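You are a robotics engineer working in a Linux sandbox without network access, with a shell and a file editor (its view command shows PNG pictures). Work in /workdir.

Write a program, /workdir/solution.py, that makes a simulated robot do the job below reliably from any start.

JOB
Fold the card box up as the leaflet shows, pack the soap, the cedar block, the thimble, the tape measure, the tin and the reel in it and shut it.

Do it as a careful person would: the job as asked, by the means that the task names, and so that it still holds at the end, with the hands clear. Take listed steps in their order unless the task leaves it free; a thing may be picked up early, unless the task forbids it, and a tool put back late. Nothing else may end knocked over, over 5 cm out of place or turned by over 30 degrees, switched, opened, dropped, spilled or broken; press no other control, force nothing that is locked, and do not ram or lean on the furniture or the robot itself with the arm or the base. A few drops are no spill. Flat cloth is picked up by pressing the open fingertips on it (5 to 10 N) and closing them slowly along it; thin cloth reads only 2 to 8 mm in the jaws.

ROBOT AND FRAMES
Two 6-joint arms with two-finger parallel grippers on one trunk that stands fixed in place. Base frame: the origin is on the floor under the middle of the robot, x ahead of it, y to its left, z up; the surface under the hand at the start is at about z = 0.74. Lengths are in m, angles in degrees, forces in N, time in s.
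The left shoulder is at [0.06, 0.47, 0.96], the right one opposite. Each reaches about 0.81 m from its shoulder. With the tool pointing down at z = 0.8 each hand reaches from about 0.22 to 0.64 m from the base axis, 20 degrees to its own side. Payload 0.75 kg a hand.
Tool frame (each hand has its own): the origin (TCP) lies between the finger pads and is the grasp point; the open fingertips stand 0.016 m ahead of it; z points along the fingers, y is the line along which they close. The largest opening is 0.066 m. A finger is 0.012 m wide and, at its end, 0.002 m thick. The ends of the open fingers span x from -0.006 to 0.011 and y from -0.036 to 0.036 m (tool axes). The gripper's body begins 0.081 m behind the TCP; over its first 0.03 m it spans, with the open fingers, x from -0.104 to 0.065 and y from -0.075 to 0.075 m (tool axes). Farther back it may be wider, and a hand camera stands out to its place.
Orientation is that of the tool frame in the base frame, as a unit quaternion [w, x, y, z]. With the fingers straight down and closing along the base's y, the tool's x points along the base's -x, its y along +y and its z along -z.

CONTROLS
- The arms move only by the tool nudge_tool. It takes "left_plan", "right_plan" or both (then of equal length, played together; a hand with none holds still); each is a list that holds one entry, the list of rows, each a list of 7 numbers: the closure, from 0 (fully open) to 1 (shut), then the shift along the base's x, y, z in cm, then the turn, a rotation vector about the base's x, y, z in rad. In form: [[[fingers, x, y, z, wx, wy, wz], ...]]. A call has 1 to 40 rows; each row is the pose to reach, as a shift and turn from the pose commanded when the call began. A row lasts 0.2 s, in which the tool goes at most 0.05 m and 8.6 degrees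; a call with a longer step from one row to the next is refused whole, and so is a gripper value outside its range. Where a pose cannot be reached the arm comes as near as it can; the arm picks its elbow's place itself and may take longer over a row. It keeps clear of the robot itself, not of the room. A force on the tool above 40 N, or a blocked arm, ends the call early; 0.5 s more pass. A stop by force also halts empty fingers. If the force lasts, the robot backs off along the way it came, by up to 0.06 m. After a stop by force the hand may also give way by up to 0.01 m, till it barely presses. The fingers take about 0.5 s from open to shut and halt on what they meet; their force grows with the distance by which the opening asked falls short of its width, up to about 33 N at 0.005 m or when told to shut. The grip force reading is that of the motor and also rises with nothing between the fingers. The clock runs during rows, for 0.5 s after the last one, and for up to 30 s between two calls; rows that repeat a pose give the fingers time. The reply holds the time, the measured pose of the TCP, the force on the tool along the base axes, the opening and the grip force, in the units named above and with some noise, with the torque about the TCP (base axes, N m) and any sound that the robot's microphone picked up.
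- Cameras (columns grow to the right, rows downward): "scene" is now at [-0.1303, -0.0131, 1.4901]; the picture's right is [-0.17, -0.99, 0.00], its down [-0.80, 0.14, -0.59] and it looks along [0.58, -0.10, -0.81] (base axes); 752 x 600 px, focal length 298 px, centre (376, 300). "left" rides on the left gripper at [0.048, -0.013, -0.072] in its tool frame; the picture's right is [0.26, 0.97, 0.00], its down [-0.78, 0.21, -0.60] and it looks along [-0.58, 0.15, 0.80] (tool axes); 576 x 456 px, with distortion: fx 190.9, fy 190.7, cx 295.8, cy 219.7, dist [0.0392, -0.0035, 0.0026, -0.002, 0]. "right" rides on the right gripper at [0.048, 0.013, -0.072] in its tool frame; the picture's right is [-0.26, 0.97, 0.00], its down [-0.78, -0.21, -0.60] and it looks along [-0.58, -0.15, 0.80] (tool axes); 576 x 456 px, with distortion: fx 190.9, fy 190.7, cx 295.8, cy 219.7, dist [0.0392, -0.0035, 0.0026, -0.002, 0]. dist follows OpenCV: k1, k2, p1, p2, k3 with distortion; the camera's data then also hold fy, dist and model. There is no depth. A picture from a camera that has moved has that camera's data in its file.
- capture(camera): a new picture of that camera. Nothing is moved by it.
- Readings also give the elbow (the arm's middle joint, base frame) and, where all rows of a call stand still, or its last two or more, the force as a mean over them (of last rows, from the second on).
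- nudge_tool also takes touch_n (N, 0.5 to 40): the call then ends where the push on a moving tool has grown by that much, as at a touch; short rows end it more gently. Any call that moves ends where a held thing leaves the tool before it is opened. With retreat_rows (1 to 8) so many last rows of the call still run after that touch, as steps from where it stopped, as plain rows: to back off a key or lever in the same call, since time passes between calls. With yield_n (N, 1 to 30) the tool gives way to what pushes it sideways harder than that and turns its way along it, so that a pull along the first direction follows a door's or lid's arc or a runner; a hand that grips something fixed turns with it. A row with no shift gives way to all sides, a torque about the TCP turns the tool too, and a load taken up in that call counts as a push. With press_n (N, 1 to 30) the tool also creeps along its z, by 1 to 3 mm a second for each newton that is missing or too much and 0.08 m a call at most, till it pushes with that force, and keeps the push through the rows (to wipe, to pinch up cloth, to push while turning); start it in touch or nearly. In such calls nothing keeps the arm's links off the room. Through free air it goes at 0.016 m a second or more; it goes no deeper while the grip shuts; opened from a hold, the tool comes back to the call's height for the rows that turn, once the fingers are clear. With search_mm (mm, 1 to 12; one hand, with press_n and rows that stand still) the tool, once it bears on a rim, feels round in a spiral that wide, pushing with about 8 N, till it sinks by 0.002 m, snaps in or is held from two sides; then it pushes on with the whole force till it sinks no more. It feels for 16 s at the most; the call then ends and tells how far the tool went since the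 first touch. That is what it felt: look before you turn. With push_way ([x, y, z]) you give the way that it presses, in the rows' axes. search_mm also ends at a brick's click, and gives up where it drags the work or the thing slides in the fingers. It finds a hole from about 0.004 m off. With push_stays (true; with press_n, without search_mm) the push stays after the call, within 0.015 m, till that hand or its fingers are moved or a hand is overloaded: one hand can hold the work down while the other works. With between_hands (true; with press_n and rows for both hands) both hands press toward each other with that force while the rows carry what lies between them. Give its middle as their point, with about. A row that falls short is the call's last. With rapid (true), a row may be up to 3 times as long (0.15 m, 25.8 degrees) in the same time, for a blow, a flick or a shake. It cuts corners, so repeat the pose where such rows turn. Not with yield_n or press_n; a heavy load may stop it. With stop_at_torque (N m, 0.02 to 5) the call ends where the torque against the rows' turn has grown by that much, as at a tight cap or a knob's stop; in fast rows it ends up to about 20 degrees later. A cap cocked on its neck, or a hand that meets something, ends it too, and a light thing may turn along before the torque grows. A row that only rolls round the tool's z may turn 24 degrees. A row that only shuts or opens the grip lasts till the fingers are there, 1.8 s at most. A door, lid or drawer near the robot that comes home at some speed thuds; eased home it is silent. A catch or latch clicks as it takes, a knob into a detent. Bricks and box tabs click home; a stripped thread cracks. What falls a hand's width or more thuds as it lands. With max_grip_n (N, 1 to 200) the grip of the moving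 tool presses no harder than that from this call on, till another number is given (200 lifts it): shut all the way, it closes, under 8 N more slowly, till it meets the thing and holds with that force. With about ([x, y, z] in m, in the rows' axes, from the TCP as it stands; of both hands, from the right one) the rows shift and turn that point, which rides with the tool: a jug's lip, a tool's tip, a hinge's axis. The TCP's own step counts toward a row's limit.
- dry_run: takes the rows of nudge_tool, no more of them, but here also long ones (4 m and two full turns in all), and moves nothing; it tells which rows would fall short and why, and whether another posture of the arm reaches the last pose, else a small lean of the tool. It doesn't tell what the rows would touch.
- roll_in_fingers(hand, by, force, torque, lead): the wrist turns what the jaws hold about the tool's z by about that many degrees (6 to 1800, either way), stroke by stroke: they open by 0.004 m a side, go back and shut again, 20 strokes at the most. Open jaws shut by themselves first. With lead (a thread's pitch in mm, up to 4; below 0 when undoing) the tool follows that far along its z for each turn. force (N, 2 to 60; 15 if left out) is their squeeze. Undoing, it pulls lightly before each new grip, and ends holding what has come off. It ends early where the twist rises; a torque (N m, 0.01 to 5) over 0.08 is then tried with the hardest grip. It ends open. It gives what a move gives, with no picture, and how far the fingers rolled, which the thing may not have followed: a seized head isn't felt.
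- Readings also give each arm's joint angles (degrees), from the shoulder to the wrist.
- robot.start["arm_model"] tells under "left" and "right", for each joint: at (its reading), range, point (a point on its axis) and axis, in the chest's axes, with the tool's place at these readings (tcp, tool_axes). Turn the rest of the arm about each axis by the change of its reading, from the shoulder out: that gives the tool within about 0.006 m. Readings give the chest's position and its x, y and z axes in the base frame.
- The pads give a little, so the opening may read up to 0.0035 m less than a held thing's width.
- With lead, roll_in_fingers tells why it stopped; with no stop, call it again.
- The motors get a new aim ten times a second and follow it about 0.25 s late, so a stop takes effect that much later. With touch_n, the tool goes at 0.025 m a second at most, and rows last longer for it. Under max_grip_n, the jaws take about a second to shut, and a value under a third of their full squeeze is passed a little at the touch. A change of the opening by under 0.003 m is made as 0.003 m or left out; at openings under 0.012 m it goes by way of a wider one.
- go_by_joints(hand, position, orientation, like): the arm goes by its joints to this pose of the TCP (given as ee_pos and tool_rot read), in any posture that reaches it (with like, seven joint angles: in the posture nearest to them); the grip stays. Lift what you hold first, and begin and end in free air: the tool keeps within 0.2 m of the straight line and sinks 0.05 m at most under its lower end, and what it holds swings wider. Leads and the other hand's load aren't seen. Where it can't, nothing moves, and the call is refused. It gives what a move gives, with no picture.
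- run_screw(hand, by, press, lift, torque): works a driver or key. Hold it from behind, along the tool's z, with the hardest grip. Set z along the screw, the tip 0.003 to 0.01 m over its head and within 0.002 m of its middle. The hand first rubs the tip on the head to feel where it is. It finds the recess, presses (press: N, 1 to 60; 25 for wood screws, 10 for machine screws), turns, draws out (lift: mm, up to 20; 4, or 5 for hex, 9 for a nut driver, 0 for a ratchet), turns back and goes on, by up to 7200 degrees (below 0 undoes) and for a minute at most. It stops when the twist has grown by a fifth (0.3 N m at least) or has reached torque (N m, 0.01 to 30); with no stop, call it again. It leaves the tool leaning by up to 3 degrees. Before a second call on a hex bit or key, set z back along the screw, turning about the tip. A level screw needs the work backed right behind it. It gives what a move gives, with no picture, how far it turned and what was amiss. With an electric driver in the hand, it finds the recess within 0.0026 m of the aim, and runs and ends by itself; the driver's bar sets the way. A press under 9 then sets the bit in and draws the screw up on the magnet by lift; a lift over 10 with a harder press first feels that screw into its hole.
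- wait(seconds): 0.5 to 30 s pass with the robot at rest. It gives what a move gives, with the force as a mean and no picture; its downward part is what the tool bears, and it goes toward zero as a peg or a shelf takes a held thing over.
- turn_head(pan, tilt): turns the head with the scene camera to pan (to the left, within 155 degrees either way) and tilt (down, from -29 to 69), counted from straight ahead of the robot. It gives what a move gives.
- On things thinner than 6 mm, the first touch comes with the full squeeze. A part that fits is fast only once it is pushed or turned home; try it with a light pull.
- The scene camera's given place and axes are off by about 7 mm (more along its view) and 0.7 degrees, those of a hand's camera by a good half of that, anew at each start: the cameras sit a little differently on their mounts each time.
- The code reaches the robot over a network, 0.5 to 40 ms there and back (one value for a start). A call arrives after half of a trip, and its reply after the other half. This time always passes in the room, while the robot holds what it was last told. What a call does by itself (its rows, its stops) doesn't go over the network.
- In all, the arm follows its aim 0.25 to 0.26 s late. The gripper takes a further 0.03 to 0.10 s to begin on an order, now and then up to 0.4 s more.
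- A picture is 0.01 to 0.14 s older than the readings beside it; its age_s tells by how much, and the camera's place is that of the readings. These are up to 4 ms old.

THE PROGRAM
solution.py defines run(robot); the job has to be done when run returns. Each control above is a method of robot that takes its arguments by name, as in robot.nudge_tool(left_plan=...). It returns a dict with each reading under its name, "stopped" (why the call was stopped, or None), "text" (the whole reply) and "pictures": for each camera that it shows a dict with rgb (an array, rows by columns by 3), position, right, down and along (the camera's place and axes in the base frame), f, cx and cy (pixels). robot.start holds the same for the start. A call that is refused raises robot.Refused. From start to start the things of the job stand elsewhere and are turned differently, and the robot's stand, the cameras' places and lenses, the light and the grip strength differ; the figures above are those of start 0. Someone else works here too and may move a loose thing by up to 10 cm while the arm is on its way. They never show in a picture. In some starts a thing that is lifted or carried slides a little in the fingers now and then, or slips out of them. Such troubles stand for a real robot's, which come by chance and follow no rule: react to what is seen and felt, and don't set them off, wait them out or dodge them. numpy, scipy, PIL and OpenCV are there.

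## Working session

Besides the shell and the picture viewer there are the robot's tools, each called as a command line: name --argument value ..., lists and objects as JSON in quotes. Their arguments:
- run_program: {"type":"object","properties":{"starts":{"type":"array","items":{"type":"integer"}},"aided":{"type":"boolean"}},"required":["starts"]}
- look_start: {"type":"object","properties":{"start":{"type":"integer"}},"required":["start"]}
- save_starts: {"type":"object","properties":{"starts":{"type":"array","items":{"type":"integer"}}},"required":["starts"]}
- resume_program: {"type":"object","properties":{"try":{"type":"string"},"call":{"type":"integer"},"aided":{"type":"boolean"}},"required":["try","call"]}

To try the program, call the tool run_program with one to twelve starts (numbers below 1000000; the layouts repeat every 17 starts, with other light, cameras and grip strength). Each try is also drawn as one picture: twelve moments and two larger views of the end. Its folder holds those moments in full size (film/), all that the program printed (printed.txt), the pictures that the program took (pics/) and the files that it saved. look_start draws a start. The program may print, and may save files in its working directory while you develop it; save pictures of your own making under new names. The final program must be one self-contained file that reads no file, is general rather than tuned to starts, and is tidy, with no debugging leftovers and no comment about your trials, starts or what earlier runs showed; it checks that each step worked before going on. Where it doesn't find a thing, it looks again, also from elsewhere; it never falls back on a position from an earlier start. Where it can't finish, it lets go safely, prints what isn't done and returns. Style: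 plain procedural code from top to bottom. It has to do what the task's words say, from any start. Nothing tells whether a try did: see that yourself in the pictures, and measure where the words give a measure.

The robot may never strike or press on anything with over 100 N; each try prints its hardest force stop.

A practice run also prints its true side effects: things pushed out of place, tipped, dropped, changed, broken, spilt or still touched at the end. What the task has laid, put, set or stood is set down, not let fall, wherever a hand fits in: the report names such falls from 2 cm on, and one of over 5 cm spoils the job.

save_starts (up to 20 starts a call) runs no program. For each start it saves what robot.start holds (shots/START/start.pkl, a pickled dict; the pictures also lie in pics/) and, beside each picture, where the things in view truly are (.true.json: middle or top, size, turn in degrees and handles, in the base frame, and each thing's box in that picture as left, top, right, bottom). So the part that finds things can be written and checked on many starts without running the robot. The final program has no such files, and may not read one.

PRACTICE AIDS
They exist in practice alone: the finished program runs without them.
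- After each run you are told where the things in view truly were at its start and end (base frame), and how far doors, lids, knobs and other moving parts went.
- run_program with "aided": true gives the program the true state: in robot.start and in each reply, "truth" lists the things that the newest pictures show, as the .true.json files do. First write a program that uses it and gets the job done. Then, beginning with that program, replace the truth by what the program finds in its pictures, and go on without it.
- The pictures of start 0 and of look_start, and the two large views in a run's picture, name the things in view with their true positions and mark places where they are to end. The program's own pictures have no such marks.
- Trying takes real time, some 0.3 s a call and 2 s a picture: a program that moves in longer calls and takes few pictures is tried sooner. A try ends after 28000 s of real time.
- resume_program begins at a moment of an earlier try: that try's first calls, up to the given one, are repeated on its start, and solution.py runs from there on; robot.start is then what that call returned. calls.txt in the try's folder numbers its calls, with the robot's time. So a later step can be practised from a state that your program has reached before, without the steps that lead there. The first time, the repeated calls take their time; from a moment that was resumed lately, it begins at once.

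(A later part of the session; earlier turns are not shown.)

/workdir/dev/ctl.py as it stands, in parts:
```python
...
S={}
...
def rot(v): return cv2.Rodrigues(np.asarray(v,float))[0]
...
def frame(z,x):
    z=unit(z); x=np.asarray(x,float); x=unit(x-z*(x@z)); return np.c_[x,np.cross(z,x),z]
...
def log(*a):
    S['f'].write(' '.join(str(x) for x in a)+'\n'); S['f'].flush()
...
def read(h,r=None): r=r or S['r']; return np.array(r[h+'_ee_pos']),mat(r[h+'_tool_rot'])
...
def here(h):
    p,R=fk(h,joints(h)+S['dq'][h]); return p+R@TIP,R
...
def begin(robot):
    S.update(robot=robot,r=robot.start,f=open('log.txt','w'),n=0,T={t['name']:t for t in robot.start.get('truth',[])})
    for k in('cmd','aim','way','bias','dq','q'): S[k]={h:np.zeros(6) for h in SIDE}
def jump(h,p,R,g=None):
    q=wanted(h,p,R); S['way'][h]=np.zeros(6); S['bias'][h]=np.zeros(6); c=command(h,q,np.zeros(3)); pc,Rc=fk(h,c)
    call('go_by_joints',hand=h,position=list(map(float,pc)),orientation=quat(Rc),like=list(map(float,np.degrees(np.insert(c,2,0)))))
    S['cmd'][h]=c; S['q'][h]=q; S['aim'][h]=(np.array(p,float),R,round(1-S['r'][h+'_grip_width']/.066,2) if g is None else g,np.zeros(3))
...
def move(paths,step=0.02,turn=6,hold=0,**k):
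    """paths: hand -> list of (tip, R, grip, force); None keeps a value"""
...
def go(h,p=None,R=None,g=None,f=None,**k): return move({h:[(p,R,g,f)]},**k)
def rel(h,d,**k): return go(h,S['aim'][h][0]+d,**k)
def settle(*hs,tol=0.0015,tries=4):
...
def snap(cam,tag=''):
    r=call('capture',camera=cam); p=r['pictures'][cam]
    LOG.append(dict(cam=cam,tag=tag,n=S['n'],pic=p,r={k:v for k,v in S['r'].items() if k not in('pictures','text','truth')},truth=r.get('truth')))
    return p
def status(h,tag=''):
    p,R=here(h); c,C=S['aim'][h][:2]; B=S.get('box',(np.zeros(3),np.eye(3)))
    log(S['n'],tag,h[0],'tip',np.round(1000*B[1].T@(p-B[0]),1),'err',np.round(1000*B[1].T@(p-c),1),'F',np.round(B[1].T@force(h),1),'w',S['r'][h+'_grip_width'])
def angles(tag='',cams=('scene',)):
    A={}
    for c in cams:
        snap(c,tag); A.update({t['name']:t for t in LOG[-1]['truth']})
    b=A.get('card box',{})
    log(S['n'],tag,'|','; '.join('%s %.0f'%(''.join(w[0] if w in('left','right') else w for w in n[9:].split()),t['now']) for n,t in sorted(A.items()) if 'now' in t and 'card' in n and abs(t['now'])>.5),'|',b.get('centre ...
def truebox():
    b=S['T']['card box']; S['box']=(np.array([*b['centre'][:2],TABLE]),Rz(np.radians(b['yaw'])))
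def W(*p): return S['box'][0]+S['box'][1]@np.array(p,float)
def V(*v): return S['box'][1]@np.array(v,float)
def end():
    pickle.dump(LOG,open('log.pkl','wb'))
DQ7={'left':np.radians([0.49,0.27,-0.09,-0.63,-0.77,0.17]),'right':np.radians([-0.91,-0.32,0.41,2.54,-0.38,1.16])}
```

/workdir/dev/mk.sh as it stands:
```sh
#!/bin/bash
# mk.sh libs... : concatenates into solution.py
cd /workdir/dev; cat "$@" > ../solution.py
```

```bash
cd /workdir; cat $(ls -d runs/* | tail -1)/log.txt; python3 dev/sheet.py - left 4 0.6
```

```text
5  l tip [120.  -28.9  15.3] err [-0.9  1.1 -0. ] F [ 0.3 -0.4 -1.9] w 0.0659
6  l tip [120.9 -33.5   2.8] err [-0.  -3.5 -0.6] F [ 3.1 -7.1 25.5] w 0.0659
7  l tip [124.7 -32.9   2.5] err [ 7.7 -2.9 -1. ] F [  7.  -10.9  26. ] w 0.0581
8  |  | [0.446, 0.01, 0.742] -173.0 0
9 0 l tip [122.7 -32.7   3.8] err [ 5.7 -2.7 -1.2] F [ 5.9 -9.6 22.2] w 0.0536
10  | rside 2 | [0.446, 0.01, 0.741] -173.0 0
11 4 l tip [122.3 -32.4   5.6] err [ 6.6 -2.4 -1.3] F [ 6.4 -9.9 22.9] w 0.0533
12  | rside 7 | [0.447, 0.01, 0.741] -173.0 0
13 8 l tip [121.5 -32.4   7.3] err [ 6.1 -2.4 -1.4] F [ 5.8 -6.1 20.8] w 0.0533
14  | rside 11 | [0.447, 0.009, 0.741] -173.0 0
15 12 l tip [121.4 -32.5   9.1] err [ 6.3 -2.5 -1.5] F [ 6.7 -7.2 22.4] w 0.0533
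16  | rside 14 | [0.447, 0.009, 0.741] -173.0 0
17 18 l tip [114.  -32.4   9.8] err [-0.3 -2.4 -3.4] F [ 1.5 -2.6 18.2] w 0.0392
18  | rside 1 | [0.447, 0.009, 0.741] -173.0 0
19 24 l tip [100.9 -35.7   4.4] err [-6.  -5.7 -8.6] F [-0.2  2.3 10.2] w 0.0
20  | rside 1 | [0.441, 0.012, 0.741] -173.0 0
21 30 l tip [ 99.3 -34.4   3.8] err [10.3 -4.4 -1.2] F [  8.5 -10.   25.3] w 0.0
22  | rside 1 | [0.442, 0.011, 0.741] -173.0 0
23 36 l tip [ 98.8 -34.2   3.7] err [ 9.8 -4.2 -1.3] F [  9.1 -10.1  26.6] w 0.0
24  | rside 1 | [0.443, 0.011, 0.741] -173.0 0
25 42 l tip [ 98.1 -33.7   3.5] err [ 9.1 -3.7 -1.5] F [ 8.7 -9.4 26.3] w 0.0
26  | rside 1 | [0.443, 0.01, 0.741] -173.0 0
STOP 27 stopped in row 2 (left hand): the force on the tool passed its limit at 42 N (the readings are from after the stop); the commanded pose is now the measured one
   ! 27 stopped in row 2 (left hand): the force on the tool passed its limit at 42 N (the readings are from after the stop); the commanded pose is now the measured one
28  | rside 1 | [0.45, 0.006, 0.741] -173.0 0
31  | rside 1 | [0.451, 0.006, 0.742] -173.0 0
12 (1380, 819)
```

View /workdir/dev/v.png

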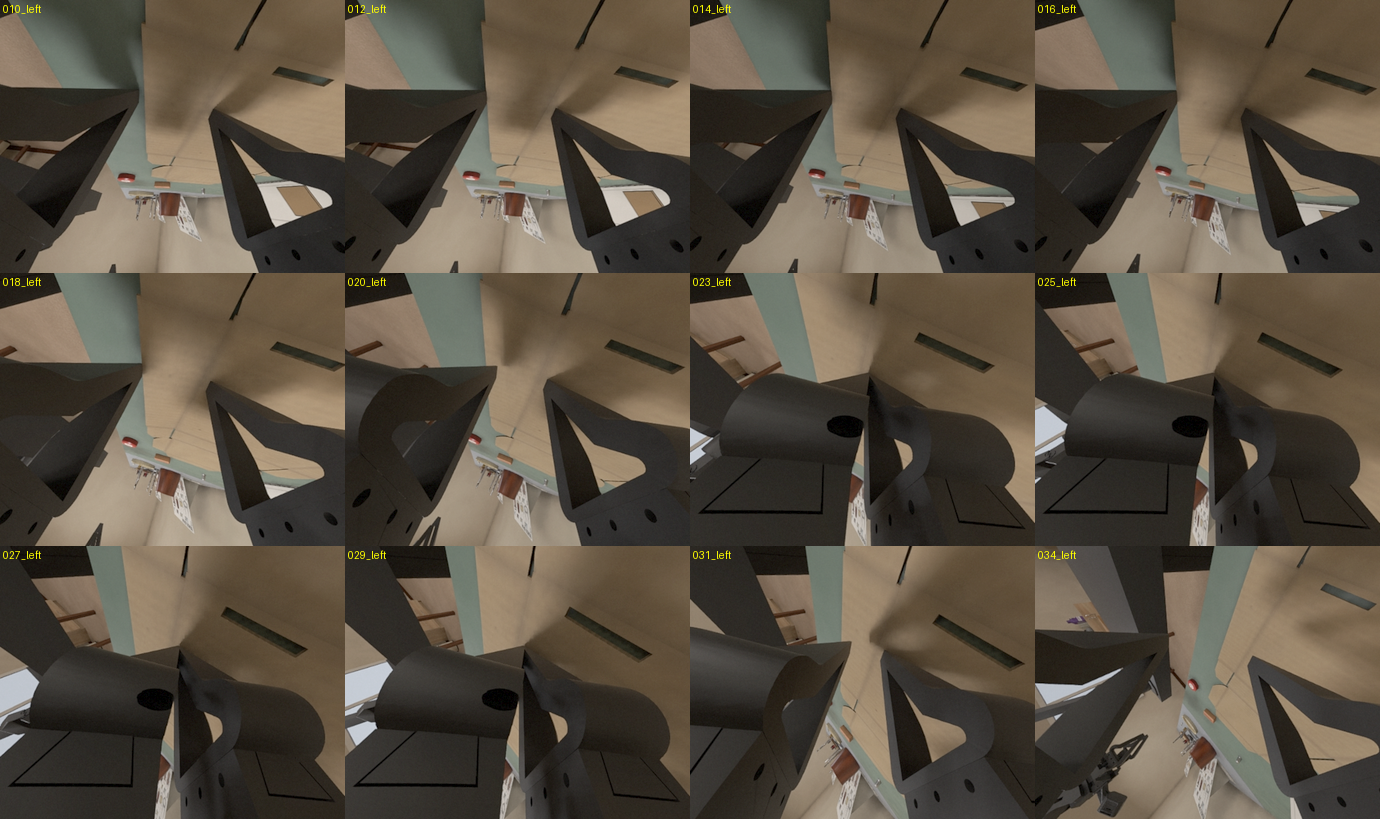

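```bash
cd /workdir; cat > dev/e7.py <<'E'
def run(robot):
    begin(robot); S['dq']=DQ7; truebox()
    try: work()
    except ValueError as e: log('ERR',e)
    end()
def ang(n): return S['T']['card box '+n]['now']
def work():
    L,R_='left','right'
    jump(R_,[.3,-.4,.95],frame([0,0,-1],[-1,0,0]))
    for top,grip in((25,12),(45,12),(50,16)):
        R0=frame(V(0,.4,-1),V(0,-1,0)); y=-.03
        def pose(roll,w):
            Q=rot(V(0,-1,0)*np.radians(roll)); return W(.089,y,.005)+Q@V(w/2,0,0),Q@R0
        p,R=pose(-4,.064)
        if top==25: jump(L,p+[0,0,.1],R)
        go(L,p+[0,0,.05],R); go(L,p+[0,0,.012],g=0.03); settle(L); status(L)
        go(L,p,f=[0,0,-16],step=.003,hold=1); status(L)
        p,R=pose(-4,.056); go(L,p,g=1,max_grip_n=grip,hold=7); status(L)
        w=S['r']['left_grip_width']
        move({L:[pose(r,w) for r in np.linspace(-4,top,1+int(np.ceil((top+4)/7.5)))[1:]]},turn=8,step=.04); status(L); angles('',('left',))
        go(L,S['aim'][L][0]+V(0,0,.005),f=[0,0,0]); go(L,S['aim'][L][0]+V(0,0,.02),g=0,hold=2); angles('',('left',)); rel(L,[0,0,.06]); angles('',('left','scene')); truebox()
        if ang('right side')>5: break
E
dev/mk.sh ctl.py e7.py
```

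```text
(no output)
```

run_program --starts '[7]' --aided true

```text
start 7: the program ran to its end; ended at 45 s after 46 calls; force stops 0; side effects: none; picture: runs/015_start7/film.png
truly, at the start (base frame, m): card box middle [0.451, 0.01, 0.741], turned -174.0 degrees; soap middle [0.57, 0.316, 0.75], turned -145.0 degrees; card box inside top [0.451, 0.009, 0.743], turned -174.0 degrees; cedar block middle [0.404, -0.362, 0.749], turned -159.0 degrees; thimble middle [0.612, -0.432, 0.751], turned -69.0 degrees; tape measure middle [0.283, -0.286, 0.748], turned -47.0 degrees; tin middle [0.456, 0.268, 0.749], turned 136.0 degrees; reel middle [0.378, 0.354, 0.752], turned -112.0 degrees; card box inner wall middle [0.434, 0.17, 0.741], turned to 0.0 degrees (shut 90.0, open 0.0); card box wall top middle [0.437, 0.143, 0.741], turned to -0.0 degrees (shut 90.0, open 0.0); card box front wall middle [0.44, 0.116, 0.741], turned to -0.0 degrees (shut 90.0, open 0.0); card box right front ear middle [0.32, 0.104, 0.741], turned to -0.0 degrees (shut 90.0, open 0.0); card box right side middle [0.331, -0.003, 0.741], turned to 0.0 degrees (shut 90.0, open 0.0); card box left front ear middle [0.559, 0.13, 0.741], turned to -0.0 degrees (shut 90.0, open 0.0); card box right back ear middle [0.343, -0.107, 0.741], turned to 0.0 degrees (shut 90.0, open 0.0); card box left side middle [0.571, 0.024, 0.741], turned to 0.0 degrees (shut 90.0, open 0.0)
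truly, at the end (base frame, m): card box middle [0.453, 0.018, 0.742], turned -174.0 degrees; soap middle [0.57, 0.316, 0.75], turned -145.0 degrees; card box inside top [0.453, 0.016, 0.743], turned -174.0 degrees; cedar block middle [0.404, -0.362, 0.749], turned -159.0 degrees; thimble middle [0.612, -0.432, 0.751], turned -69.0 degrees; tape measure middle [0.283, -0.286, 0.748], turned -47.0 degrees; tin middle [0.456, 0.268, 0.749], turned 136.0 degrees; reel middle [0.378, 0.354, 0.752], turned -112.0 degrees; card box right side middle [0.333, 0.005, 0.742], turned to 0.0 degrees (shut 90.0, open 0.0); card box right front ear middle [0.321, 0.111, 0.742], turned to 0.3 degrees (shut 90.0, open 0.0); card box front wall middle [0.441, 0.123, 0.742], turned to 0.0 degrees (shut 90.0, open 0.0); card box wall top middle [0.438, 0.15, 0.742], turned to -0.0 degrees (shut 90.0, open 0.0); card box right back ear middle [0.344, -0.1, 0.742], turned to 0.2 degrees (shut 90.0, open 0.0); card box inner wall middle [0.435, 0.177, 0.742], turned to -0.0 degrees (shut 90.0, open 0.0); card box back wall middle [0.464, -0.087, 0.742], turned to -0.0 degrees (shut 90.0, open 0.0); card box left side middle [0.573, 0.031, 0.742], turned to 0.1 degrees (shut 90.0, open 0.0)
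truly, parts that move: card box inner wall turns from 90 (shut) to 0 (open) degrees: 0 at the start, 0 to 0 on the way, -0 at the end; card box wall top turns from 90 (shut) to 0 (open) degrees: -0 at the start, -0 to -0 on the way, -0 at the end; card box front wall turns from 90 (shut) to 0 (open) degrees: -0 at the start, -0 to 0.1 on the way, 0 at the end; card box right front ear turns from 90 (shut) to 0 (open) degrees: -0 at the start, -0 to 0.3 on the way, 0.3 at the end; card box right side turns from 90 (shut) to 0 (open) degrees: 0 at the start, 0 to 0 on the way, 0 at the end; card box left front ear turns from 90 (shut) to 0 (open) degrees: -0 at the start, -0 to -0 on the way, -0 at the end; card box right back ear turns from 90 (shut) to 0 (open) degrees: 0 at the start, 0 to 0.2 on the way, 0.2 at the end; card box left side turns from 90 (shut) to 0 (open) degrees: 0 at the start, 0 to 0.1 on the way, 0.1 at the end
```

```bash
cd /workdir; cat $(ls -d runs/* | tail -1)/log.txt; python3 dev/sheet.py - left 3 0.6
```

```text
7  l tip [120.1 -29.5  13.9] err [-0.8  0.5 -0.9] F [ 0.1  2.4 -0.4] w 0.0659
8  l tip [122.5 -34.3   3.4] err [ 1.6 -4.3  0.6] F [ 4.5 -9.1 26.1] w 0.0659
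9  l tip [130.6 -33.    2.4] err [13.6 -3.  -0.7] F [  9.5 -13.7  31.6] w 0.0496
10  l tip [112.4 -30.4   8.9] err [ 1.  -0.4 -6.6] F [ 1.   3.6 10.1] w 0.0237
11  |  | [0.451, 0.008, 0.742] -173.0 0
14  |  | [0.449, 0.01, 0.742] -173.0 0
17  |  | [0.449, 0.01, 0.742] -173.0 0
21  l tip [120.7 -29.7  14.2] err [-0.2  0.3 -0.6] F [ 0.2 -0.1 -1.3] w 0.0659
22  l tip [122.5 -31.7   3.6] err [ 1.6 -1.7  0.9] F [ 1.1 -5.3 20.1] w 0.0659
23  l tip [128.6 -30.2   2.7] err [11.7 -0.2 -0.4] F [ 9.5 -6.8 22.1] w 0.0422
24  l tip [103.2 -39.3   4.1] err [ -0.8  -9.3 -15.8] F [ 1.4 -0.7  7.9] w 0.0
25  |  | [0.45, 0.013, 0.742] -174.0 0
28  |  | [0.45, 0.013, 0.742] -174.0 0
31  |  | [0.45, 0.013, 0.742] -174.0 0
36  l tip [120.3 -30.6  14.8] err [-0.6 -0.6  0. ] F [-0.4  0.2 -1.9] w 0.0659
37  l tip [123.  -33.1   3.4] err [ 2.1 -3.1  0.6] F [ 2.7 -9.5 22.8] w 0.0659
38  l tip [126.8 -29.6   2.6] err [ 9.9  0.4 -0.4] F [ 6.4 -7.  21. ] w 0.0385
39  l tip [104.1 -35.9   3.9] err [  2.7  -5.9 -15.8] F [2.6 1.  7.7] w 0.0
40  |  | [0.452, 0.017, 0.742] -173.0 0
43  |  | [0.453, 0.018, 0.742] -174.0 0
46  |  | [0.453, 0.018, 0.742] -174.0 0
9 (1035, 819)
```

```bash
cd /workdir; cat > dev/e7.py <<'E'
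def run(robot):
    begin(robot); S['dq']=DQ7; truebox()
    try: work()
    except ValueError as e: log('ERR',e)
    end()
def ang(n): return S['T']['card box '+n]['now']
def work():
    L,R_='left','right'
    jump(R_,[.3,-.4,.95],frame([0,0,-1],[-1,0,0]))
    for top,grip in((25,10),(45,10),(50,14)):
        R0=frame(V(0,.4,-1),V(0,-1,0)); y=-.03
        def pose(roll,w,x=.085,z=.005):
            Q=rot(V(0,-1,0)*np.radians(roll)); return W(x,y,z)+Q@V(w/2,0,0),Q@R0
        p,R=pose(-7,.06,.092,.0092)
        if top==25: jump(L,p+[0,0,.1],R)
        go(L,p+[0,0,.05],R); go(L,p+[0,0,.008],g=0.1); settle(L); status(L)
        go(L,p,f=[0,0,-2],step=.003); status(L)
        go(L,p+V(-.012,0,0),f=V(-1.5,0,-2),step=.003); status(L); angles('',('left',))
        x=(S['box'][1].T@(here(L)[0]-S['box'][0]))[0]-.03
        p,R=pose(-2,.06,x); go(L,p,R,f=V(0,0,-14),step=.002,turn=2); status(L)
        go(L,g=1,max_grip_n=grip,hold=4); status(L); angles('',('left',))
        w=S['r']['left_grip_width']
        move({L:[pose(r,w,x) for r in np.linspace(-2,top,1+int(np.ceil((top+4)/7.5)))[1:]]},turn=8,step=.04); status(L); angles('',('left',))
        go(L,S['aim'][L][0]+V(0,0,.005),f=[0,0,0]); go(L,S['aim'][L][0]+V(0,0,.02),g=0,hold=2); angles('',('left',)); rel(L,[0,0,.06]); angles('',('left','scene')); truebox()
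        if ang('right side')>5: break
E
dev/mk.sh ctl.py e7.py
```

```text
(no output)
```

run_program --starts '[7]' --aided true

```text
start 7: the program ran to its end; ended at 64 s after 56 calls; force stops 0; side effects: none; picture: runs/016_start7/film.png
truly, at the start (base frame, m): card box middle [0.451, 0.01, 0.741], turned -174.0 degrees; soap middle [0.57, 0.316, 0.75], turned -145.0 degrees; card box inside top [0.451, 0.009, 0.743], turned -174.0 degrees; cedar block middle [0.404, -0.362, 0.749], turned -159.0 degrees; thimble middle [0.612, -0.432, 0.751], turned -69.0 degrees; tape measure middle [0.283, -0.286, 0.748], turned -47.0 degrees; tin middle [0.456, 0.268, 0.749], turned 136.0 degrees; reel middle [0.378, 0.354, 0.752], turned -112.0 degrees; card box inner wall middle [0.434, 0.17, 0.741], turned to 0.0 degrees (shut 90.0, open 0.0); card box wall top middle [0.437, 0.143, 0.741], turned to -0.0 degrees (shut 90.0, open 0.0); card box front wall middle [0.44, 0.116, 0.741], turned to -0.0 degrees (shut 90.0, open 0.0); card box right front ear middle [0.32, 0.104, 0.741], turned to -0.0 degrees (shut 90.0, open 0.0); card box right side middle [0.331, -0.003, 0.741], turned to 0.0 degrees (shut 90.0, open 0.0); card box left front ear middle [0.559, 0.13, 0.741], turned to -0.0 degrees (shut 90.0, open 0.0); card box right back ear middle [0.343, -0.107, 0.741], turned to 0.0 degrees (shut 90.0, open 0.0); card box left side middle [0.571, 0.024, 0.741], turned to 0.0 degrees (shut 90.0, open 0.0)
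truly, at the end (base frame, m): card box middle [0.448, 0.029, 0.742], turned -174.0 degrees; soap middle [0.57, 0.316, 0.75], turned -145.0 degrees; card box inside top [0.448, 0.028, 0.743], turned -174.0 degrees; cedar block middle [0.404, -0.362, 0.749], turned -159.0 degrees; thimble middle [0.612, -0.432, 0.751], turned -69.0 degrees; tape measure middle [0.283, -0.286, 0.748], turned -47.0 degrees; tin middle [0.456, 0.268, 0.749], turned 136.0 degrees; reel middle [0.378, 0.354, 0.752], turned -112.0 degrees; card box right side middle [0.328, 0.017, 0.741], turned to -0.0 degrees (shut 90.0, open 0.0); card box right front ear middle [0.317, 0.124, 0.742], turned to 0.0 degrees (shut 90.0, open 0.0); card box front wall middle [0.437, 0.135, 0.742], turned to 0.3 degrees (shut 90.0, open 0.0); card box right back ear middle [0.339, -0.088, 0.742], turned to 0.0 degrees (shut 90.0, open 0.0); card box wall top middle [0.434, 0.162, 0.742], turned to -0.0 degrees (shut 90.0, open 0.0); card box back wall middle [0.459, -0.076, 0.742], turned to -0.0 degrees (shut 90.0, open 0.0); card box inner wall middle [0.432, 0.189, 0.742], turned to -0.0 degrees (shut 90.0, open 0.0); card box left side middle [0.568, 0.042, 0.742], turned to 0.0 degrees (shut 90.0, open 0.0)
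truly, parts that move: card box inner wall turns from 90 (shut) to 0 (open) degrees: 0 at the start, 0 to 0 on the way, -0 at the end; card box wall top turns from 90 (shut) to 0 (open) degrees: -0 at the start, -0 to -0 on the way, -0 at the end; card box front wall turns from 90 (shut) to 0 (open) degrees: -0 at the start, -0 to 0.3 on the way, 0.3 at the end; card box right front ear turns from 90 (shut) to 0 (open) degrees: -0 at the start, -0 to -0 on the way, 0 at the end; card box right side turns from 90 (shut) to 0 (open) degrees: 0 at the start, 0 to 0.4 on the way, -0 at the end; card box left front ear turns from 90 (shut) to 0 (open) degrees: -0 at the start, -0 to -0 on the way, -0 at the end; card box right back ear turns from 90 (shut) to 0 (open) degrees: 0 at the start, 0 to 0 on the way, 0 at the end; card box left side turns from 90 (shut) to 0 (open) degrees: 0 at the start, 0 to 0 on the way, 0 at the end
```

```bash
cd /workdir; cat $(ls -d runs/* | tail -1)/log.txt; python3 dev/sheet.py - left 5 0.5
```

```text
5  l tip [122.8 -30.2  12.5] err [ 1.  -0.2 -1. ] F [ 1.  -2.  -0.1] w 0.0588
6  l tip [122.  -29.6   5.4] err [ 0.2  0.4 -0.2] F [ 1.8 -2.2  3.2] w 0.0588
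7  l tip [116.7 -27.7   5.2] err [ 6.9  2.3 -0.4] F [ 6.6 -6.2  7.7] w 0.0599
8  |  | [0.451, 0.01, 0.741] -174.0 0
9  l tip [115.9 -28.6   2.8] err [-0.8  1.4 -1.2] F [ 0.2  1.2 11. ] w 0.0588
10  l tip [116.8 -28.5   2.6] err [ 0.   1.5 -1.4] F [ 0.5  0.4 14.4] w 0.0555
11  |  | [0.451, 0.01, 0.741] -174.0 0
12  l tip [106.4 -33.4  10.1] err [-5.4 -3.4 -6.7] F [-2.1  3.3  6.5] w 0.0278
13  |  | [0.446, 0.014, 0.741] -173.0 0
16  |  | [0.443, 0.016, 0.742] -173.0 0
19  |  | [0.443, 0.016, 0.742] -173.0 0
22  l tip [121.7 -29.7  13.1] err [-0.1  0.3 -0.4] F [ 1.3 -2.6  1.7] w 0.0588
23  l tip [120.9 -29.9   5.4] err [-0.9  0.1 -0.1] F [ 0.8 -1.6  2.1] w 0.0588
24  l tip [115.8 -28.5   5.2] err [ 6.   1.5 -0.3] F [ 4.6 -4.1  5.2] w 0.0596
25  |  | [0.443, 0.016, 0.742] -173.0 0
26  l tip [112.4 -30.    2.8] err [-3.3  0.  -1.1] F [-1.4  1.8  9. ] w 0.0588
27  l tip [113.2 -29.9   2.6] err [-2.5  0.1 -1.3] F [ 0.2  0.8 11.8] w 0.0559
28  |  | [0.446, 0.016, 0.741] -174.0 0
29  l tip [100.9 -36.5  13.9] err [ -4.6  -6.5 -10.9] F [1.  0.5 7.5] w 0.0274
30  |  | [0.441, 0.021, 0.741] -173.0 0
33  |  | [0.44, 0.021, 0.742] -173.0 0
36  |  | [0.44, 0.021, 0.742] -173.0 0
42  l tip [123.  -32.7  11.9] err [ 1.3 -2.7 -1.6] F [-0.2  0.3 -2.1] w 0.0599
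43  l tip [124.8 -30.6   5.3] err [ 3.1 -0.6 -0.2] F [ 0.1 -2.1  7.4] w 0.0599
44  l tip [106.2 -32.1   5.3] err [-3.5 -2.1 -0.3] F [ 2.2 -2.1  1.7] w 0.0599
45  |  | [0.448, 0.021, 0.742] -174.0 0
46  l tip [105.9 -31.5   2.7] err [-0.3 -1.5 -1.3] F [ 1.6 -3.1 14.2] w 0.0596
47  l tip [109.2 -29.7   3. ] err [ 3.   0.3 -1. ] F [ 2.7 -2.9 14.9] w 0.0485
48  |  | [0.45, 0.022, 0.742] -173.0 0
49  l tip [ 91.5 -42.6   3.9] err [ -0.3 -12.6 -19.6] F [ 2.2 -2.1  4. ] w 0.0
50  |  | [0.448, 0.029, 0.742] -174.0 0
53  |  | [0.448, 0.029, 0.742] -174.0 0
56  |  | [0.448, 0.029, 0.742] -174.0 0
15 (1440, 684)
```

View /workdir/dev/v.png

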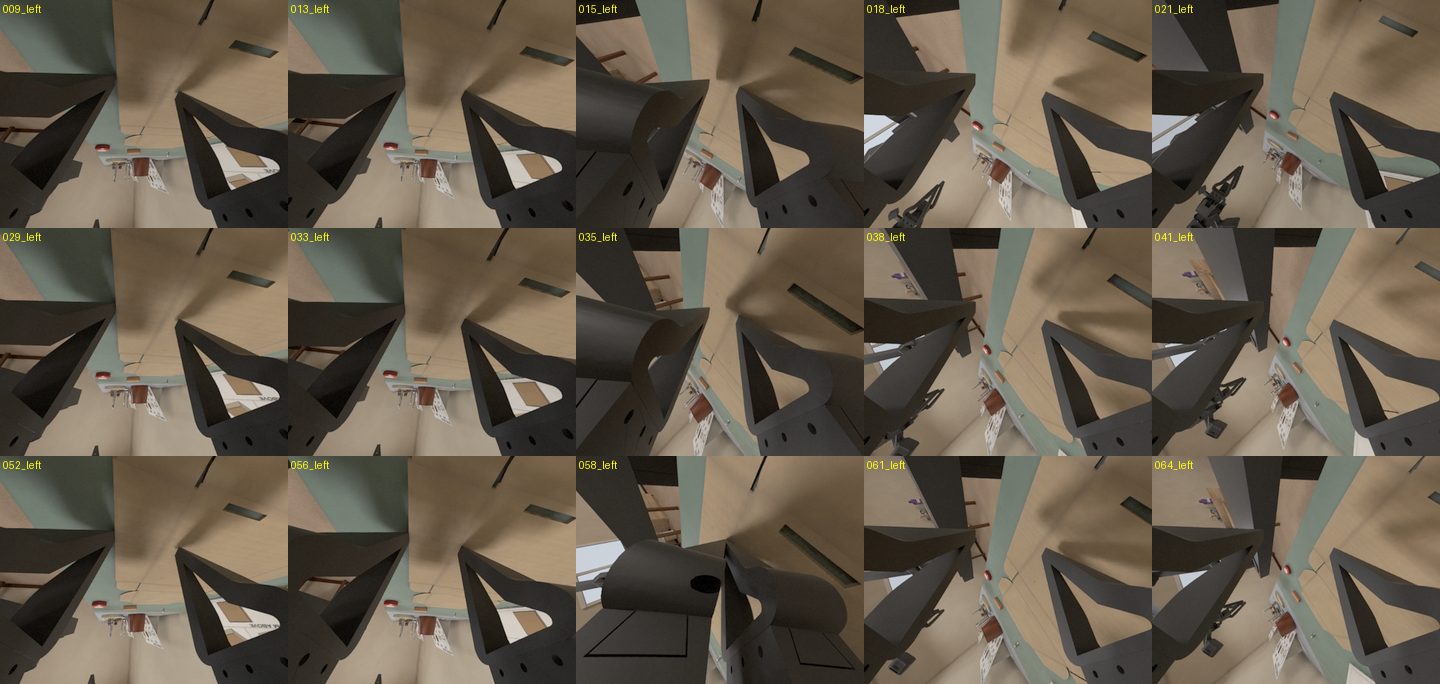

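```bash
cd /workdir; cat > dev/e8.py <<'E'
def run(robot):
    begin(robot); S['dq']=DQ7; truebox()
    try: work()
    except ValueError as e: log('ERR',e)
    end()
def ang(n): return S['T']['card box '+n]['now']
def pinch(h,edge,out,span,top,grip,xdir,first=False,press=12):
    R0=frame(V(0,0,-1),xdir); out=V(*out); ax=np.cross(out,[0,0,1]); e=W(*edge,0)
    def pose(roll,w,d,z=.003):
        Q=rot(ax*np.radians(roll)); return e-out*d+[0,0,z]+Q@out*w/2,Q@R0
    p,R=pose(-5,.066,.062,.006)
    if first: jump(h,p+[0,0,.1],R)
    go(h,p+[0,0,.05],R); go(h,p+[0,0,.008],g=0); settle(h); status(h)
    go(h,p,f=[0,0,-3],step=.003); status(h)
    go(h,p-out*.006,f=-2*out+[0,0,-2],step=.002); status(h); angles('',(h,))
    d=(e-here(h)[0])@out+.033
    p,R=pose(-2,.066,d); go(h,p,R,f=V(0,0,-press),step=.002,turn=2); status(h)
    go(h,g=1,max_grip_n=grip,hold=4); status(h); angles('',(h,))
    w=S['r'][h+'_grip_width']
    go(h,*pose(0,w,d),hold=2); status(h); angles('',(h,))
    go(h,*pose(2,w,d),hold=1); status(h); angles('',(h,))
    move({h:[pose(r,w,d) for r in np.linspace(2,top,1+int(np.ceil((top-2)/7.5)))[1:]]},turn=8,step=.04); status(h); angles('',(h,))
    go(h,S['aim'][h][0]+V(0,0,.005),f=[0,0,0]); go(h,S['aim'][h][0]+V(0,0,.02),g=0,hold=2); angles('',(h,)); rel(h,[0,0,.06]); angles('',(h,'scene')); truebox()
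def work():
    L,R_='left','right'
    jump(R_,[.3,-.4,.95],frame([0,0,-1],[-1,0,0]))
    for i,top in enumerate((25,45)):
        pinch(L,(.145,-.04),(1,0,0),.048,top,8,V(0,-1,0),i==0)
        if ang('right side')>5: return
    for i,top in enumerate((25,45)):
        pinch(L,(.116,-.1365),(0,-1,0),.058,top,6,V(1,0,0),i==0)
        if ang('right front ear')>5: return
E
dev/mk.sh ctl.py e8.py
```

```text
(no output)
```

run_program --starts '[7]' --aided true

```text
start 7: the program ran to its end; ended at 39 s after 36 calls; force stops 0; side effects: care box is still touched; care box right side is still touched; picture: runs/017_start7/film.png
truly, at the start (base frame, m): card box middle [0.451, 0.01, 0.741], turned -174.0 degrees; soap middle [0.57, 0.316, 0.75], turned -145.0 degrees; card box inside top [0.451, 0.009, 0.743], turned -174.0 degrees; cedar block middle [0.404, -0.362, 0.749], turned -159.0 degrees; thimble middle [0.612, -0.432, 0.751], turned -69.0 degrees; tape measure middle [0.283, -0.286, 0.748], turned -47.0 degrees; tin middle [0.456, 0.268, 0.749], turned 136.0 degrees; reel middle [0.378, 0.354, 0.752], turned -112.0 degrees; card box inner wall middle [0.434, 0.17, 0.741], turned to 0.0 degrees (shut 90.0, open 0.0); card box wall top middle [0.437, 0.143, 0.741], turned to -0.0 degrees (shut 90.0, open 0.0); card box front wall middle [0.44, 0.116, 0.741], turned to -0.0 degrees (shut 90.0, open 0.0); card box right front ear middle [0.32, 0.104, 0.741], turned to -0.0 degrees (shut 90.0, open 0.0); card box right side middle [0.331, -0.003, 0.741], turned to 0.0 degrees (shut 90.0, open 0.0); card box left front ear middle [0.559, 0.13, 0.741], turned to -0.0 degrees (shut 90.0, open 0.0); card box right back ear middle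 [0.343, -0.107, 0.741], turned to 0.0 degrees (shut 90.0, open 0.0); card box left side middle [0.571, 0.024, 0.741], turned to 0.0 degrees (shut 90.0, open 0.0)
truly, at the end (base frame, m): card box middle [0.466, 0.01, 0.741], turned -176.0 degrees; soap middle [0.57, 0.316, 0.75], turned -145.0 degrees; card box inside top [0.466, 0.008, 0.743], turned -176.0 degrees; cedar block middle [0.404, -0.362, 0.749], turned -159.0 degrees; thimble middle [0.612, -0.432, 0.751], turned -69.0 degrees; tape measure middle [0.283, -0.286, 0.748], turned -47.0 degrees; tin middle [0.456, 0.268, 0.749], turned 136.0 degrees; reel middle [0.378, 0.354, 0.752], turned -112.0 degrees; card box right side middle [0.346, 0.001, 0.744], turned to 5.1 degrees (shut 90.0, open 0.0); card box right front ear middle [0.338, 0.109, 0.744], turned to 0.0 degrees (shut 90.0, open 0.0); card box front wall middle [0.459, 0.115, 0.742], turned to 0.0 degrees (shut 90.0, open 0.0); card box wall top middle [0.457, 0.143, 0.742], turned to 0.0 degrees (shut 90.0, open 0.0); card box right back ear middle [0.354, -0.104, 0.744], turned to 0.0 degrees (shut 90.0, open 0.0); card box inner wall middle [0.455, 0.17, 0.742], turned to -0.0 degrees (shut 90.0, open 0.0); card box back wall middle [0.474, -0.096, 0.741], turned to 0.0 degrees (shut 90.0, open 0.0); card box left side middle [0.587, 0.018, 0.742], turned to 0.0 degrees (shut 90.0, open 0.0)
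truly, parts that move: card box inner wall turns from 90 (shut) to 0 (open) degrees: 0 at the start, 0 to 0 on the way, -0 at the end; card box wall top turns from 90 (shut) to 0 (open) degrees: -0 at the start, -0 to -0 on the way, 0 at the end; card box front wall turns from 90 (shut) to 0 (open) degrees: -0 at the start, -0 to -0 on the way, 0 at the end; card box right front ear turns from 90 (shut) to 0 (open) degrees: -0 at the start, -0 to -0 on the way, 0 at the end; card box right side turns from 90 (shut) to 0 (open) degrees: 0 at the start, 0 to 5.1 on the way, 5.1 at the end; card box left front ear turns from 90 (shut) to 0 (open) degrees: -0 at the start, -0 to -0 on the way, -0 at the end; card box right back ear turns from 90 (shut) to 0 (open) degrees: 0 at the start, 0 to 0 on the way, 0 at the end; card box left side turns from 90 (shut) to 0 (open) degrees: 0 at the start, 0 to 0 on the way, 0 at the end
```

```bash
cd /workdir; cat $(ls -d runs/* | tail -1)/log.txt
```

```text
4  l tip [116.5 -39.8  12.1] err [0.7 0.2 0.9] F [-1.   0.2  1.2] w 0.0659
5  l tip [116.9 -42.8   2.3] err [ 1.  -2.8 -0.9] F [-0.3 -0.8  4.3] w 0.0659
6  l tip [103.4 -43.1   3.4] err [-6.5 -3.1  0.3] F [ 1.6 -3.5  0.5] w 0.0659
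7  |  | [0.459, 0.01, 0.742] -175.0 0
8  l tip [103.1 -43.2   0.6] err [-0.3 -3.2 -1.3] F [ 3.4 -6.4 14.7] w 0.0659
9  l tip [102.8 -43.    0.9] err [-0.5 -3.  -0.9] F [ 3.2 -5.5 12.6] w 0.0651
10  |  | [0.459, 0.01, 0.741] -175.0 0
11  l tip [103.  -42.7   1.7] err [ 0.  -2.7 -1.3] F [ 3.5 -7.  12.9] w 0.0651
12  | rside 2 | [0.459, 0.01, 0.741] -175.0 0
13  l tip [102.8 -42.8   3. ] err [-0.2 -2.8 -1.2] F [ 3.7 -4.  11.3] w 0.0651
14  | rside 5 | [0.459, 0.01, 0.741] -175.0 0
15  l tip [ 93.7 -43.   12. ] err [-6.2 -3.  -4.8] F [ 1.6 -1.9  8.3] w 0.0466
16  |  | [0.459, 0.01, 0.741] -175.0 0
19  |  | [0.457, 0.01, 0.742] -175.0 0
22  |  | [0.457, 0.01, 0.742] -175.0 0
26  l tip [114.9 -40.8  10.8] err [-0.9 -0.8 -0.3] F [ 0.3  0.6 -2.3] w 0.0659
27  l tip [114.4 -39.1   3.3] err [-1.5  0.9  0.1] F [ 0.4 -1.1  0.9] w 0.0659
28  l tip [102.4 -44.2   3.6] err [-7.4 -4.2  0.5] F [ 1.8 -2.9  0.9] w 0.0659
29  |  | [0.466, 0.01, 0.742] -176.0 0
30  l tip [102.4 -44.    0.7] err [-0.  -4.  -1.2] F [ 3.4 -6.3 12.3] w 0.0655
31  l tip [102.1 -43.8   0.7] err [-0.3 -3.8 -1.2] F [ 2.1 -4.1 12.7] w 0.0651
32  |  | [0.466, 0.01, 0.741] -176.0 0
33  l tip [101.9 -43.6   1.9] err [-0.  -3.6 -1.1] F [ 4.3 -6.8 13.3] w 0.0651
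34  | rside 3 | [0.466, 0.01, 0.741] -176.0 0
35  l tip [101.7 -43.5   2.9] err [-0.3 -3.5 -1.3] F [ 4.  -5.6 11.8] w 0.0648
36  | rside 5 | [0.466, 0.01, 0.741] -176.0 0
ERR joint limit left [ 43.4713  75.0517  23.6623  27.5129 105.9852 -38.8871]
```

```bash
cd /workdir; python3 - <<'E'
s=open('dev/e8.py').read()
s=s.replace("""    move({h:[pose(r,w,d) for r in np.linspace(2,top,1+int(np.ceil((top-2)/7.5)))[1:]]},turn=8,step=.04); status(h); angles('',(h,))
""","""    for r in np.arange(7,top,5):
        go(h,*pose(r,w,d),turn=8); status(h,str(r)); angles('',(h,))
        if S['r'][h+'_grip_width']<w-.012: break
""")
s=s.replace("""    for i,top in enumerate((25,45)):
        pinch(L,(.145,-.04),(1,0,0),.048,top,8,V(0,-1,0),i==0)
        if ang('right side')>5: return
    for i,top in enumerate((25,45)):
        pinch(L,(.116,-.1365),(0,-1,0),.058,top,6,V(1,0,0),i==0)
""","""    for i,grip in enumerate((5,9)):
        pinch(L,(.116,-.1365),(0,-1,0),.058,40,grip,V(1,0,0),i==0)
""")
open('dev/e8.py','w').write(s)
E
dev/mk.sh ctl.py e8.py
```

```text
(no output)
```

run_program --starts '[7]' --aided true

```text
start 7: the program ran to its end; ended at 27 s after 34 calls; force stops 0; side effects: none; picture: runs/018_start7/film.png
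truly, at the start (base frame, m): card box middle [0.451, 0.01, 0.741], turned -174.0 degrees; soap middle [0.57, 0.316, 0.75], turned -145.0 degrees; card box inside top [0.451, 0.009, 0.743], turned -174.0 degrees; cedar block middle [0.404, -0.362, 0.749], turned -159.0 degrees; thimble middle [0.612, -0.432, 0.751], turned -69.0 degrees; tape measure middle [0.283, -0.286, 0.748], turned -47.0 degrees; tin middle [0.456, 0.268, 0.749], turned 136.0 degrees; reel middle [0.378, 0.354, 0.752], turned -112.0 degrees; card box inner wall middle [0.434, 0.17, 0.741], turned to 0.0 degrees (shut 90.0, open 0.0); card box wall top middle [0.437, 0.143, 0.741], turned to -0.0 degrees (shut 90.0, open 0.0); card box front wall middle [0.44, 0.116, 0.741], turned to -0.0 degrees (shut 90.0, open 0.0); card box right front ear middle [0.32, 0.104, 0.741], turned to -0.0 degrees (shut 90.0, open 0.0); card box right side middle [0.331, -0.003, 0.741], turned to 0.0 degrees (shut 90.0, open 0.0); card box left front ear middle [0.559, 0.13, 0.741], turned to -0.0 degrees (shut 90.0, open 0.0); card box right back ear middle [0.343, -0.107, 0.741], turned to 0.0 degrees (shut 90.0, open 0.0); card box left side middle [0.571, 0.024, 0.741], turned to 0.0 degrees (shut 90.0, open 0.0)
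truly, at the end (base frame, m): card box middle [0.453, 0.005, 0.742], turned -173.0 degrees; soap middle [0.57, 0.316, 0.75], turned -145.0 degrees; card box inside top [0.453, 0.003, 0.743], turned -173.0 degrees; cedar block middle [0.404, -0.362, 0.749], turned -159.0 degrees; thimble middle [0.612, -0.432, 0.751], turned -69.0 degrees; tape measure middle [0.283, -0.286, 0.748], turned -47.0 degrees; tin middle [0.456, 0.268, 0.749], turned 136.0 degrees; reel middle [0.378, 0.354, 0.752], turned -112.0 degrees; card box right front ear middle [0.32, 0.094, 0.75], turned to 17.1 degrees (shut 90.0, open 0.0); card box right side middle [0.333, -0.011, 0.742], turned to 0.0 degrees (shut 90.0, open 0.0); card box front wall middle [0.439, 0.109, 0.742], turned to 0.0 degrees (shut 90.0, open 0.0); card box wall top middle [0.436, 0.137, 0.742], turned to -0.0 degrees (shut 90.0, open 0.0); card box inner wall middle [0.432, 0.163, 0.742], turned to -0.0 degrees (shut 90.0, open 0.0); card box right back ear middle [0.347, -0.115, 0.742], turned to 0.0 degrees (shut 90.0, open 0.0); card box back wall middle [0.466, -0.1, 0.742], turned to -0.0 degrees (shut 90.0, open 0.0); card box left front ear middle [0.559, 0.126, 0.742], turned to 0.0 degrees (shut 90.0, open 0.0)
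truly, parts that move: card box inner wall turns from 90 (shut) to 0 (open) degrees: 0 at the start, 0 to 0 on the way, -0 at the end; card box wall top turns from 90 (shut) to 0 (open) degrees: -0 at the start, -0 to -0 on the way, -0 at the end; card box front wall turns from 90 (shut) to 0 (open) degrees: -0 at the start, -0 to -0 on the way, 0 at the end; card box right front ear turns from 90 (shut) to 0 (open) degrees: -0 at the start, -0 to 42.8 on the way, 17.1 at the end; card box right side turns from 90 (shut) to 0 (open) degrees: 0 at the start, 0 to 0 on the way, 0 at the end; card box left front ear turns from 90 (shut) to 0 (open) degrees: -0 at the start, -0 to -0 on the way, 0 at the end; card box right back ear turns from 90 (shut) to 0 (open) degrees: 0 at the start, 0 to 0 on the way, 0 at the end; card box left side turns from 90 (shut) to 0 (open) degrees: 0 at the start, 0 to 0 on the way, 0 at the end
```

```bash
cd /workdir; cat $(ls -d runs/* | tail -1)/log.txt;  python3 dev/sheet.py - left 5 0.5
```

```text
4  l tip [ 116.3 -107.7   10.9] err [ 0.3 -0.3 -0.2] F [0.1 0.1 1.4] w 0.0659
5  l tip [ 116.8 -110.2    2.1] err [ 0.8 -2.8 -1. ] F [-0.8  0.3  4.8] w 0.0659
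6  l tip [118.8 -98.8   3.1] err [ 2.8  2.6 -0. ] F [ 2.  -1.9  0.6] w 0.0659
7  |  | [0.452, 0.006, 0.741] -173.0 0
8  l tip [119.  -98.6   1.2] err [ 3.   0.2 -0.6] F [ 2.8 -3.9 10.5] w 0.0659
9  l tip [118.7 -98.    1. ] err [ 2.7  0.8 -0.8] F [ 1.1 -3.4 10.7] w 0.0655
10  | rfrontear 1 | [0.452, 0.006, 0.742] -173.0 0
11  l tip [118.5 -97.8   2.3] err [ 2.5  0.7 -0.7] F [ 3.7 -3.  13. ] w 0.0655
12  | rfrontear 3 | [0.452, 0.006, 0.742] -173.0 0
13  l tip [118.6 -97.8   3.1] err [ 2.6  0.7 -1. ] F [ 2.9 -2.6 11.3] w 0.0651
14  | rfrontear 5 | [0.452, 0.006, 0.742] -173.0 0
15 7 l tip [118.8 -97.7   6.3] err [ 2.8  0.6 -0.7] F [ 2.8 -3.8 12.7] w 0.0651
16  | rfrontear 10 | [0.452, 0.006, 0.742] -173.0 0
17 12 l tip [118.6 -96.8   8.9] err [ 2.6  1.  -0.9] F [ 1.8 -3.9 10.9] w 0.0648
18  | rfrontear 16 | [0.452, 0.006, 0.742] -173.0 0
19 17 l tip [118.5 -95.8  11.8] err [ 2.5  1.3 -0.7] F [ 3.3 -6.5 12.8] w 0.0644
20  | rfrontear 22 | [0.453, 0.006, 0.742] -173.0 0
21 22 l tip [118.6 -94.9  14.3] err [ 2.6  1.2 -1. ] F [ 1.9 -4.1 10.5] w 0.064
22  | rfrontear 26 | [0.453, 0.006, 0.742] -173.0 0
23 27 l tip [118.7 -93.3  17.1] err [ 2.7  1.7 -0.8] F [ 1.5 -5.6 13.1] w 0.0636
24  | rfrontear 32 | [0.453, 0.006, 0.742] -173.0 0
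25 32 l tip [118.4 -92.1  19.2] err [ 2.4  1.5 -1.2] F [ 2.7 -5.3 12.6] w 0.0633
26  | rfrontear 37 | [0.453, 0.006, 0.742] -173.0 0
27 37 l tip [118.2 -90.   21.5] err [ 2.2  1.9 -1.2] F [ 2.4 -5.7 12.2] w 0.0625
28  | rfrontear 43 | [0.453, 0.006, 0.742] -173.0 0
31  | rfrontear 17 | [0.453, 0.005, 0.742] -173.0 0
34  | rfrontear 17 | [0.453, 0.005, 0.742] -173.0 0
13 (1440, 684)
```

```bash
cd /workdir; python3 - <<'E'
s=open('dev/e8.py').read()
s=s.replace("np.arange(7,top,5)","np.arange(6,top,4)")
s=s.replace("""    for i,grip in enumerate((5,9)):
        pinch(L,(.116,-.1365),(0,-1,0),.058,40,grip,V(1,0,0),i==0)
        if ang('right front ear')>5: return
""","""    for i,(grip,press) in enumerate(((6,14),(10,18),(15,22),(22,24))):
        log('---',grip,press)
        pinch(L,(.145,-.065),(1,0,0),.058,36,grip,V(0,-1,0),i==0,press)
        if ang('right side')>5: return
""").replace("go(h,p-out*.006,f=-2*out+[0,0,-2],step=.002); status(h); angles('',(h,))","go(h,p-out*.003,f=[0,0,-2],step=.002)").replace("settle(h); status(h)","settle(h)").replace("step=.003); status(h)","step=.003)")
s=s.replace("status(h,str(r)); angles('',(h,))","snap(h); status(h,'%d %.1f'%(r,ang('right side')))")
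open('dev/e8.py','w').write(s)
E
dev/mk.sh ctl.py e8.py
```

```text
(no output)
```

run_program --starts '[7]' --aided true

```text
start 7: the program ran to its end; ended at 69 s after 76 calls; force stops 0; side effects: none; picture: runs/019_start7/film.png
truly, at the start (base frame, m): card box middle [0.451, 0.01, 0.741], turned -174.0 degrees; soap middle [0.57, 0.316, 0.75], turned -145.0 degrees; card box inside top [0.451, 0.009, 0.743], turned -174.0 degrees; cedar block middle [0.404, -0.362, 0.749], turned -159.0 degrees; thimble middle [0.612, -0.432, 0.751], turned -69.0 degrees; tape measure middle [0.283, -0.286, 0.748], turned -47.0 degrees; tin middle [0.456, 0.268, 0.749], turned 136.0 degrees; reel middle [0.378, 0.354, 0.752], turned -112.0 degrees; card box inner wall middle [0.434, 0.17, 0.741], turned to 0.0 degrees (shut 90.0, open 0.0); card box wall top middle [0.437, 0.143, 0.741], turned to -0.0 degrees (shut 90.0, open 0.0); card box front wall middle [0.44, 0.116, 0.741], turned to -0.0 degrees (shut 90.0, open 0.0); card box right front ear middle [0.32, 0.104, 0.741], turned to -0.0 degrees (shut 90.0, open 0.0); card box right side middle [0.331, -0.003, 0.741], turned to 0.0 degrees (shut 90.0, open 0.0); card box left front ear middle [0.559, 0.13, 0.741], turned to -0.0 degrees (shut 90.0, open 0.0); card box right back ear middle [0.343, -0.107, 0.741], turned to 0.0 degrees (shut 90.0, open 0.0); card box left side middle [0.571, 0.024, 0.741], turned to 0.0 degrees (shut 90.0, open 0.0)
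truly, at the end (base frame, m): card box middle [0.441, 0.013, 0.742], turned -173.0 degrees; soap middle [0.57, 0.316, 0.75], turned -145.0 degrees; card box inside top [0.441, 0.011, 0.743], turned -173.0 degrees; cedar block middle [0.404, -0.362, 0.749], turned -159.0 degrees; thimble middle [0.612, -0.432, 0.751], turned -69.0 degrees; tape measure middle [0.283, -0.286, 0.748], turned -47.0 degrees; tin middle [0.456, 0.268, 0.749], turned 136.0 degrees; reel middle [0.378, 0.354, 0.752], turned -112.0 degrees; card box right front ear middle [0.309, 0.106, 0.745], turned to -0.0 degrees (shut 90.0, open 0.0); card box right side middle [0.322, -0.001, 0.745], turned to 7.7 degrees (shut 90.0, open 0.0); card box front wall middle [0.429, 0.118, 0.742], turned to 0.1 degrees (shut 90.0, open 0.0); card box wall top middle [0.426, 0.145, 0.742], turned to -0.0 degrees (shut 90.0, open 0.0); card box inner wall middle [0.423, 0.172, 0.742], turned to -0.0 degrees (shut 90.0, open 0.0); card box right back ear middle [0.334, -0.106, 0.745], turned to -0.0 degrees (shut 90.0, open 0.0); card box back wall middle [0.454, -0.092, 0.742], turned to -0.0 degrees (shut 90.0, open 0.0); card box left front ear middle [0.548, 0.134, 0.742], turned to 0.0 degrees (shut 90.0, open 0.0)
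truly, parts that move: card box inner wall turns from 90 (shut) to 0 (open) degrees: 0 at the start, 0 to 0 on the way, -0 at the end; card box wall top turns from 90 (shut) to 0 (open) degrees: -0 at the start, -0 to -0 on the way, -0 at the end; card box front wall turns from 90 (shut) to 0 (open) degrees: -0 at the start, -0 to 0.1 on the way, 0.1 at the end; card box right front ear turns from 90 (shut) to 0 (open) degrees: -0 at the start, -0 to -0 on the way, -0 at the end; card box right side turns from 90 (shut) to 0 (open) degrees: 0 at the start, 0 to 23.7 on the way, 7.7 at the end; card box left front ear turns from 90 (shut) to 0 (open) degrees: -0 at the start, -0 to -0 on the way, 0 at the end; card box right back ear turns from 90 (shut) to 0 (open) degrees: 0 at the start, 0 to 0 on the way, -0 at the end; card box left side turns from 90 (shut) to 0 (open) degrees: 0 at the start, 0 to 0 on the way, 0 at the end
```

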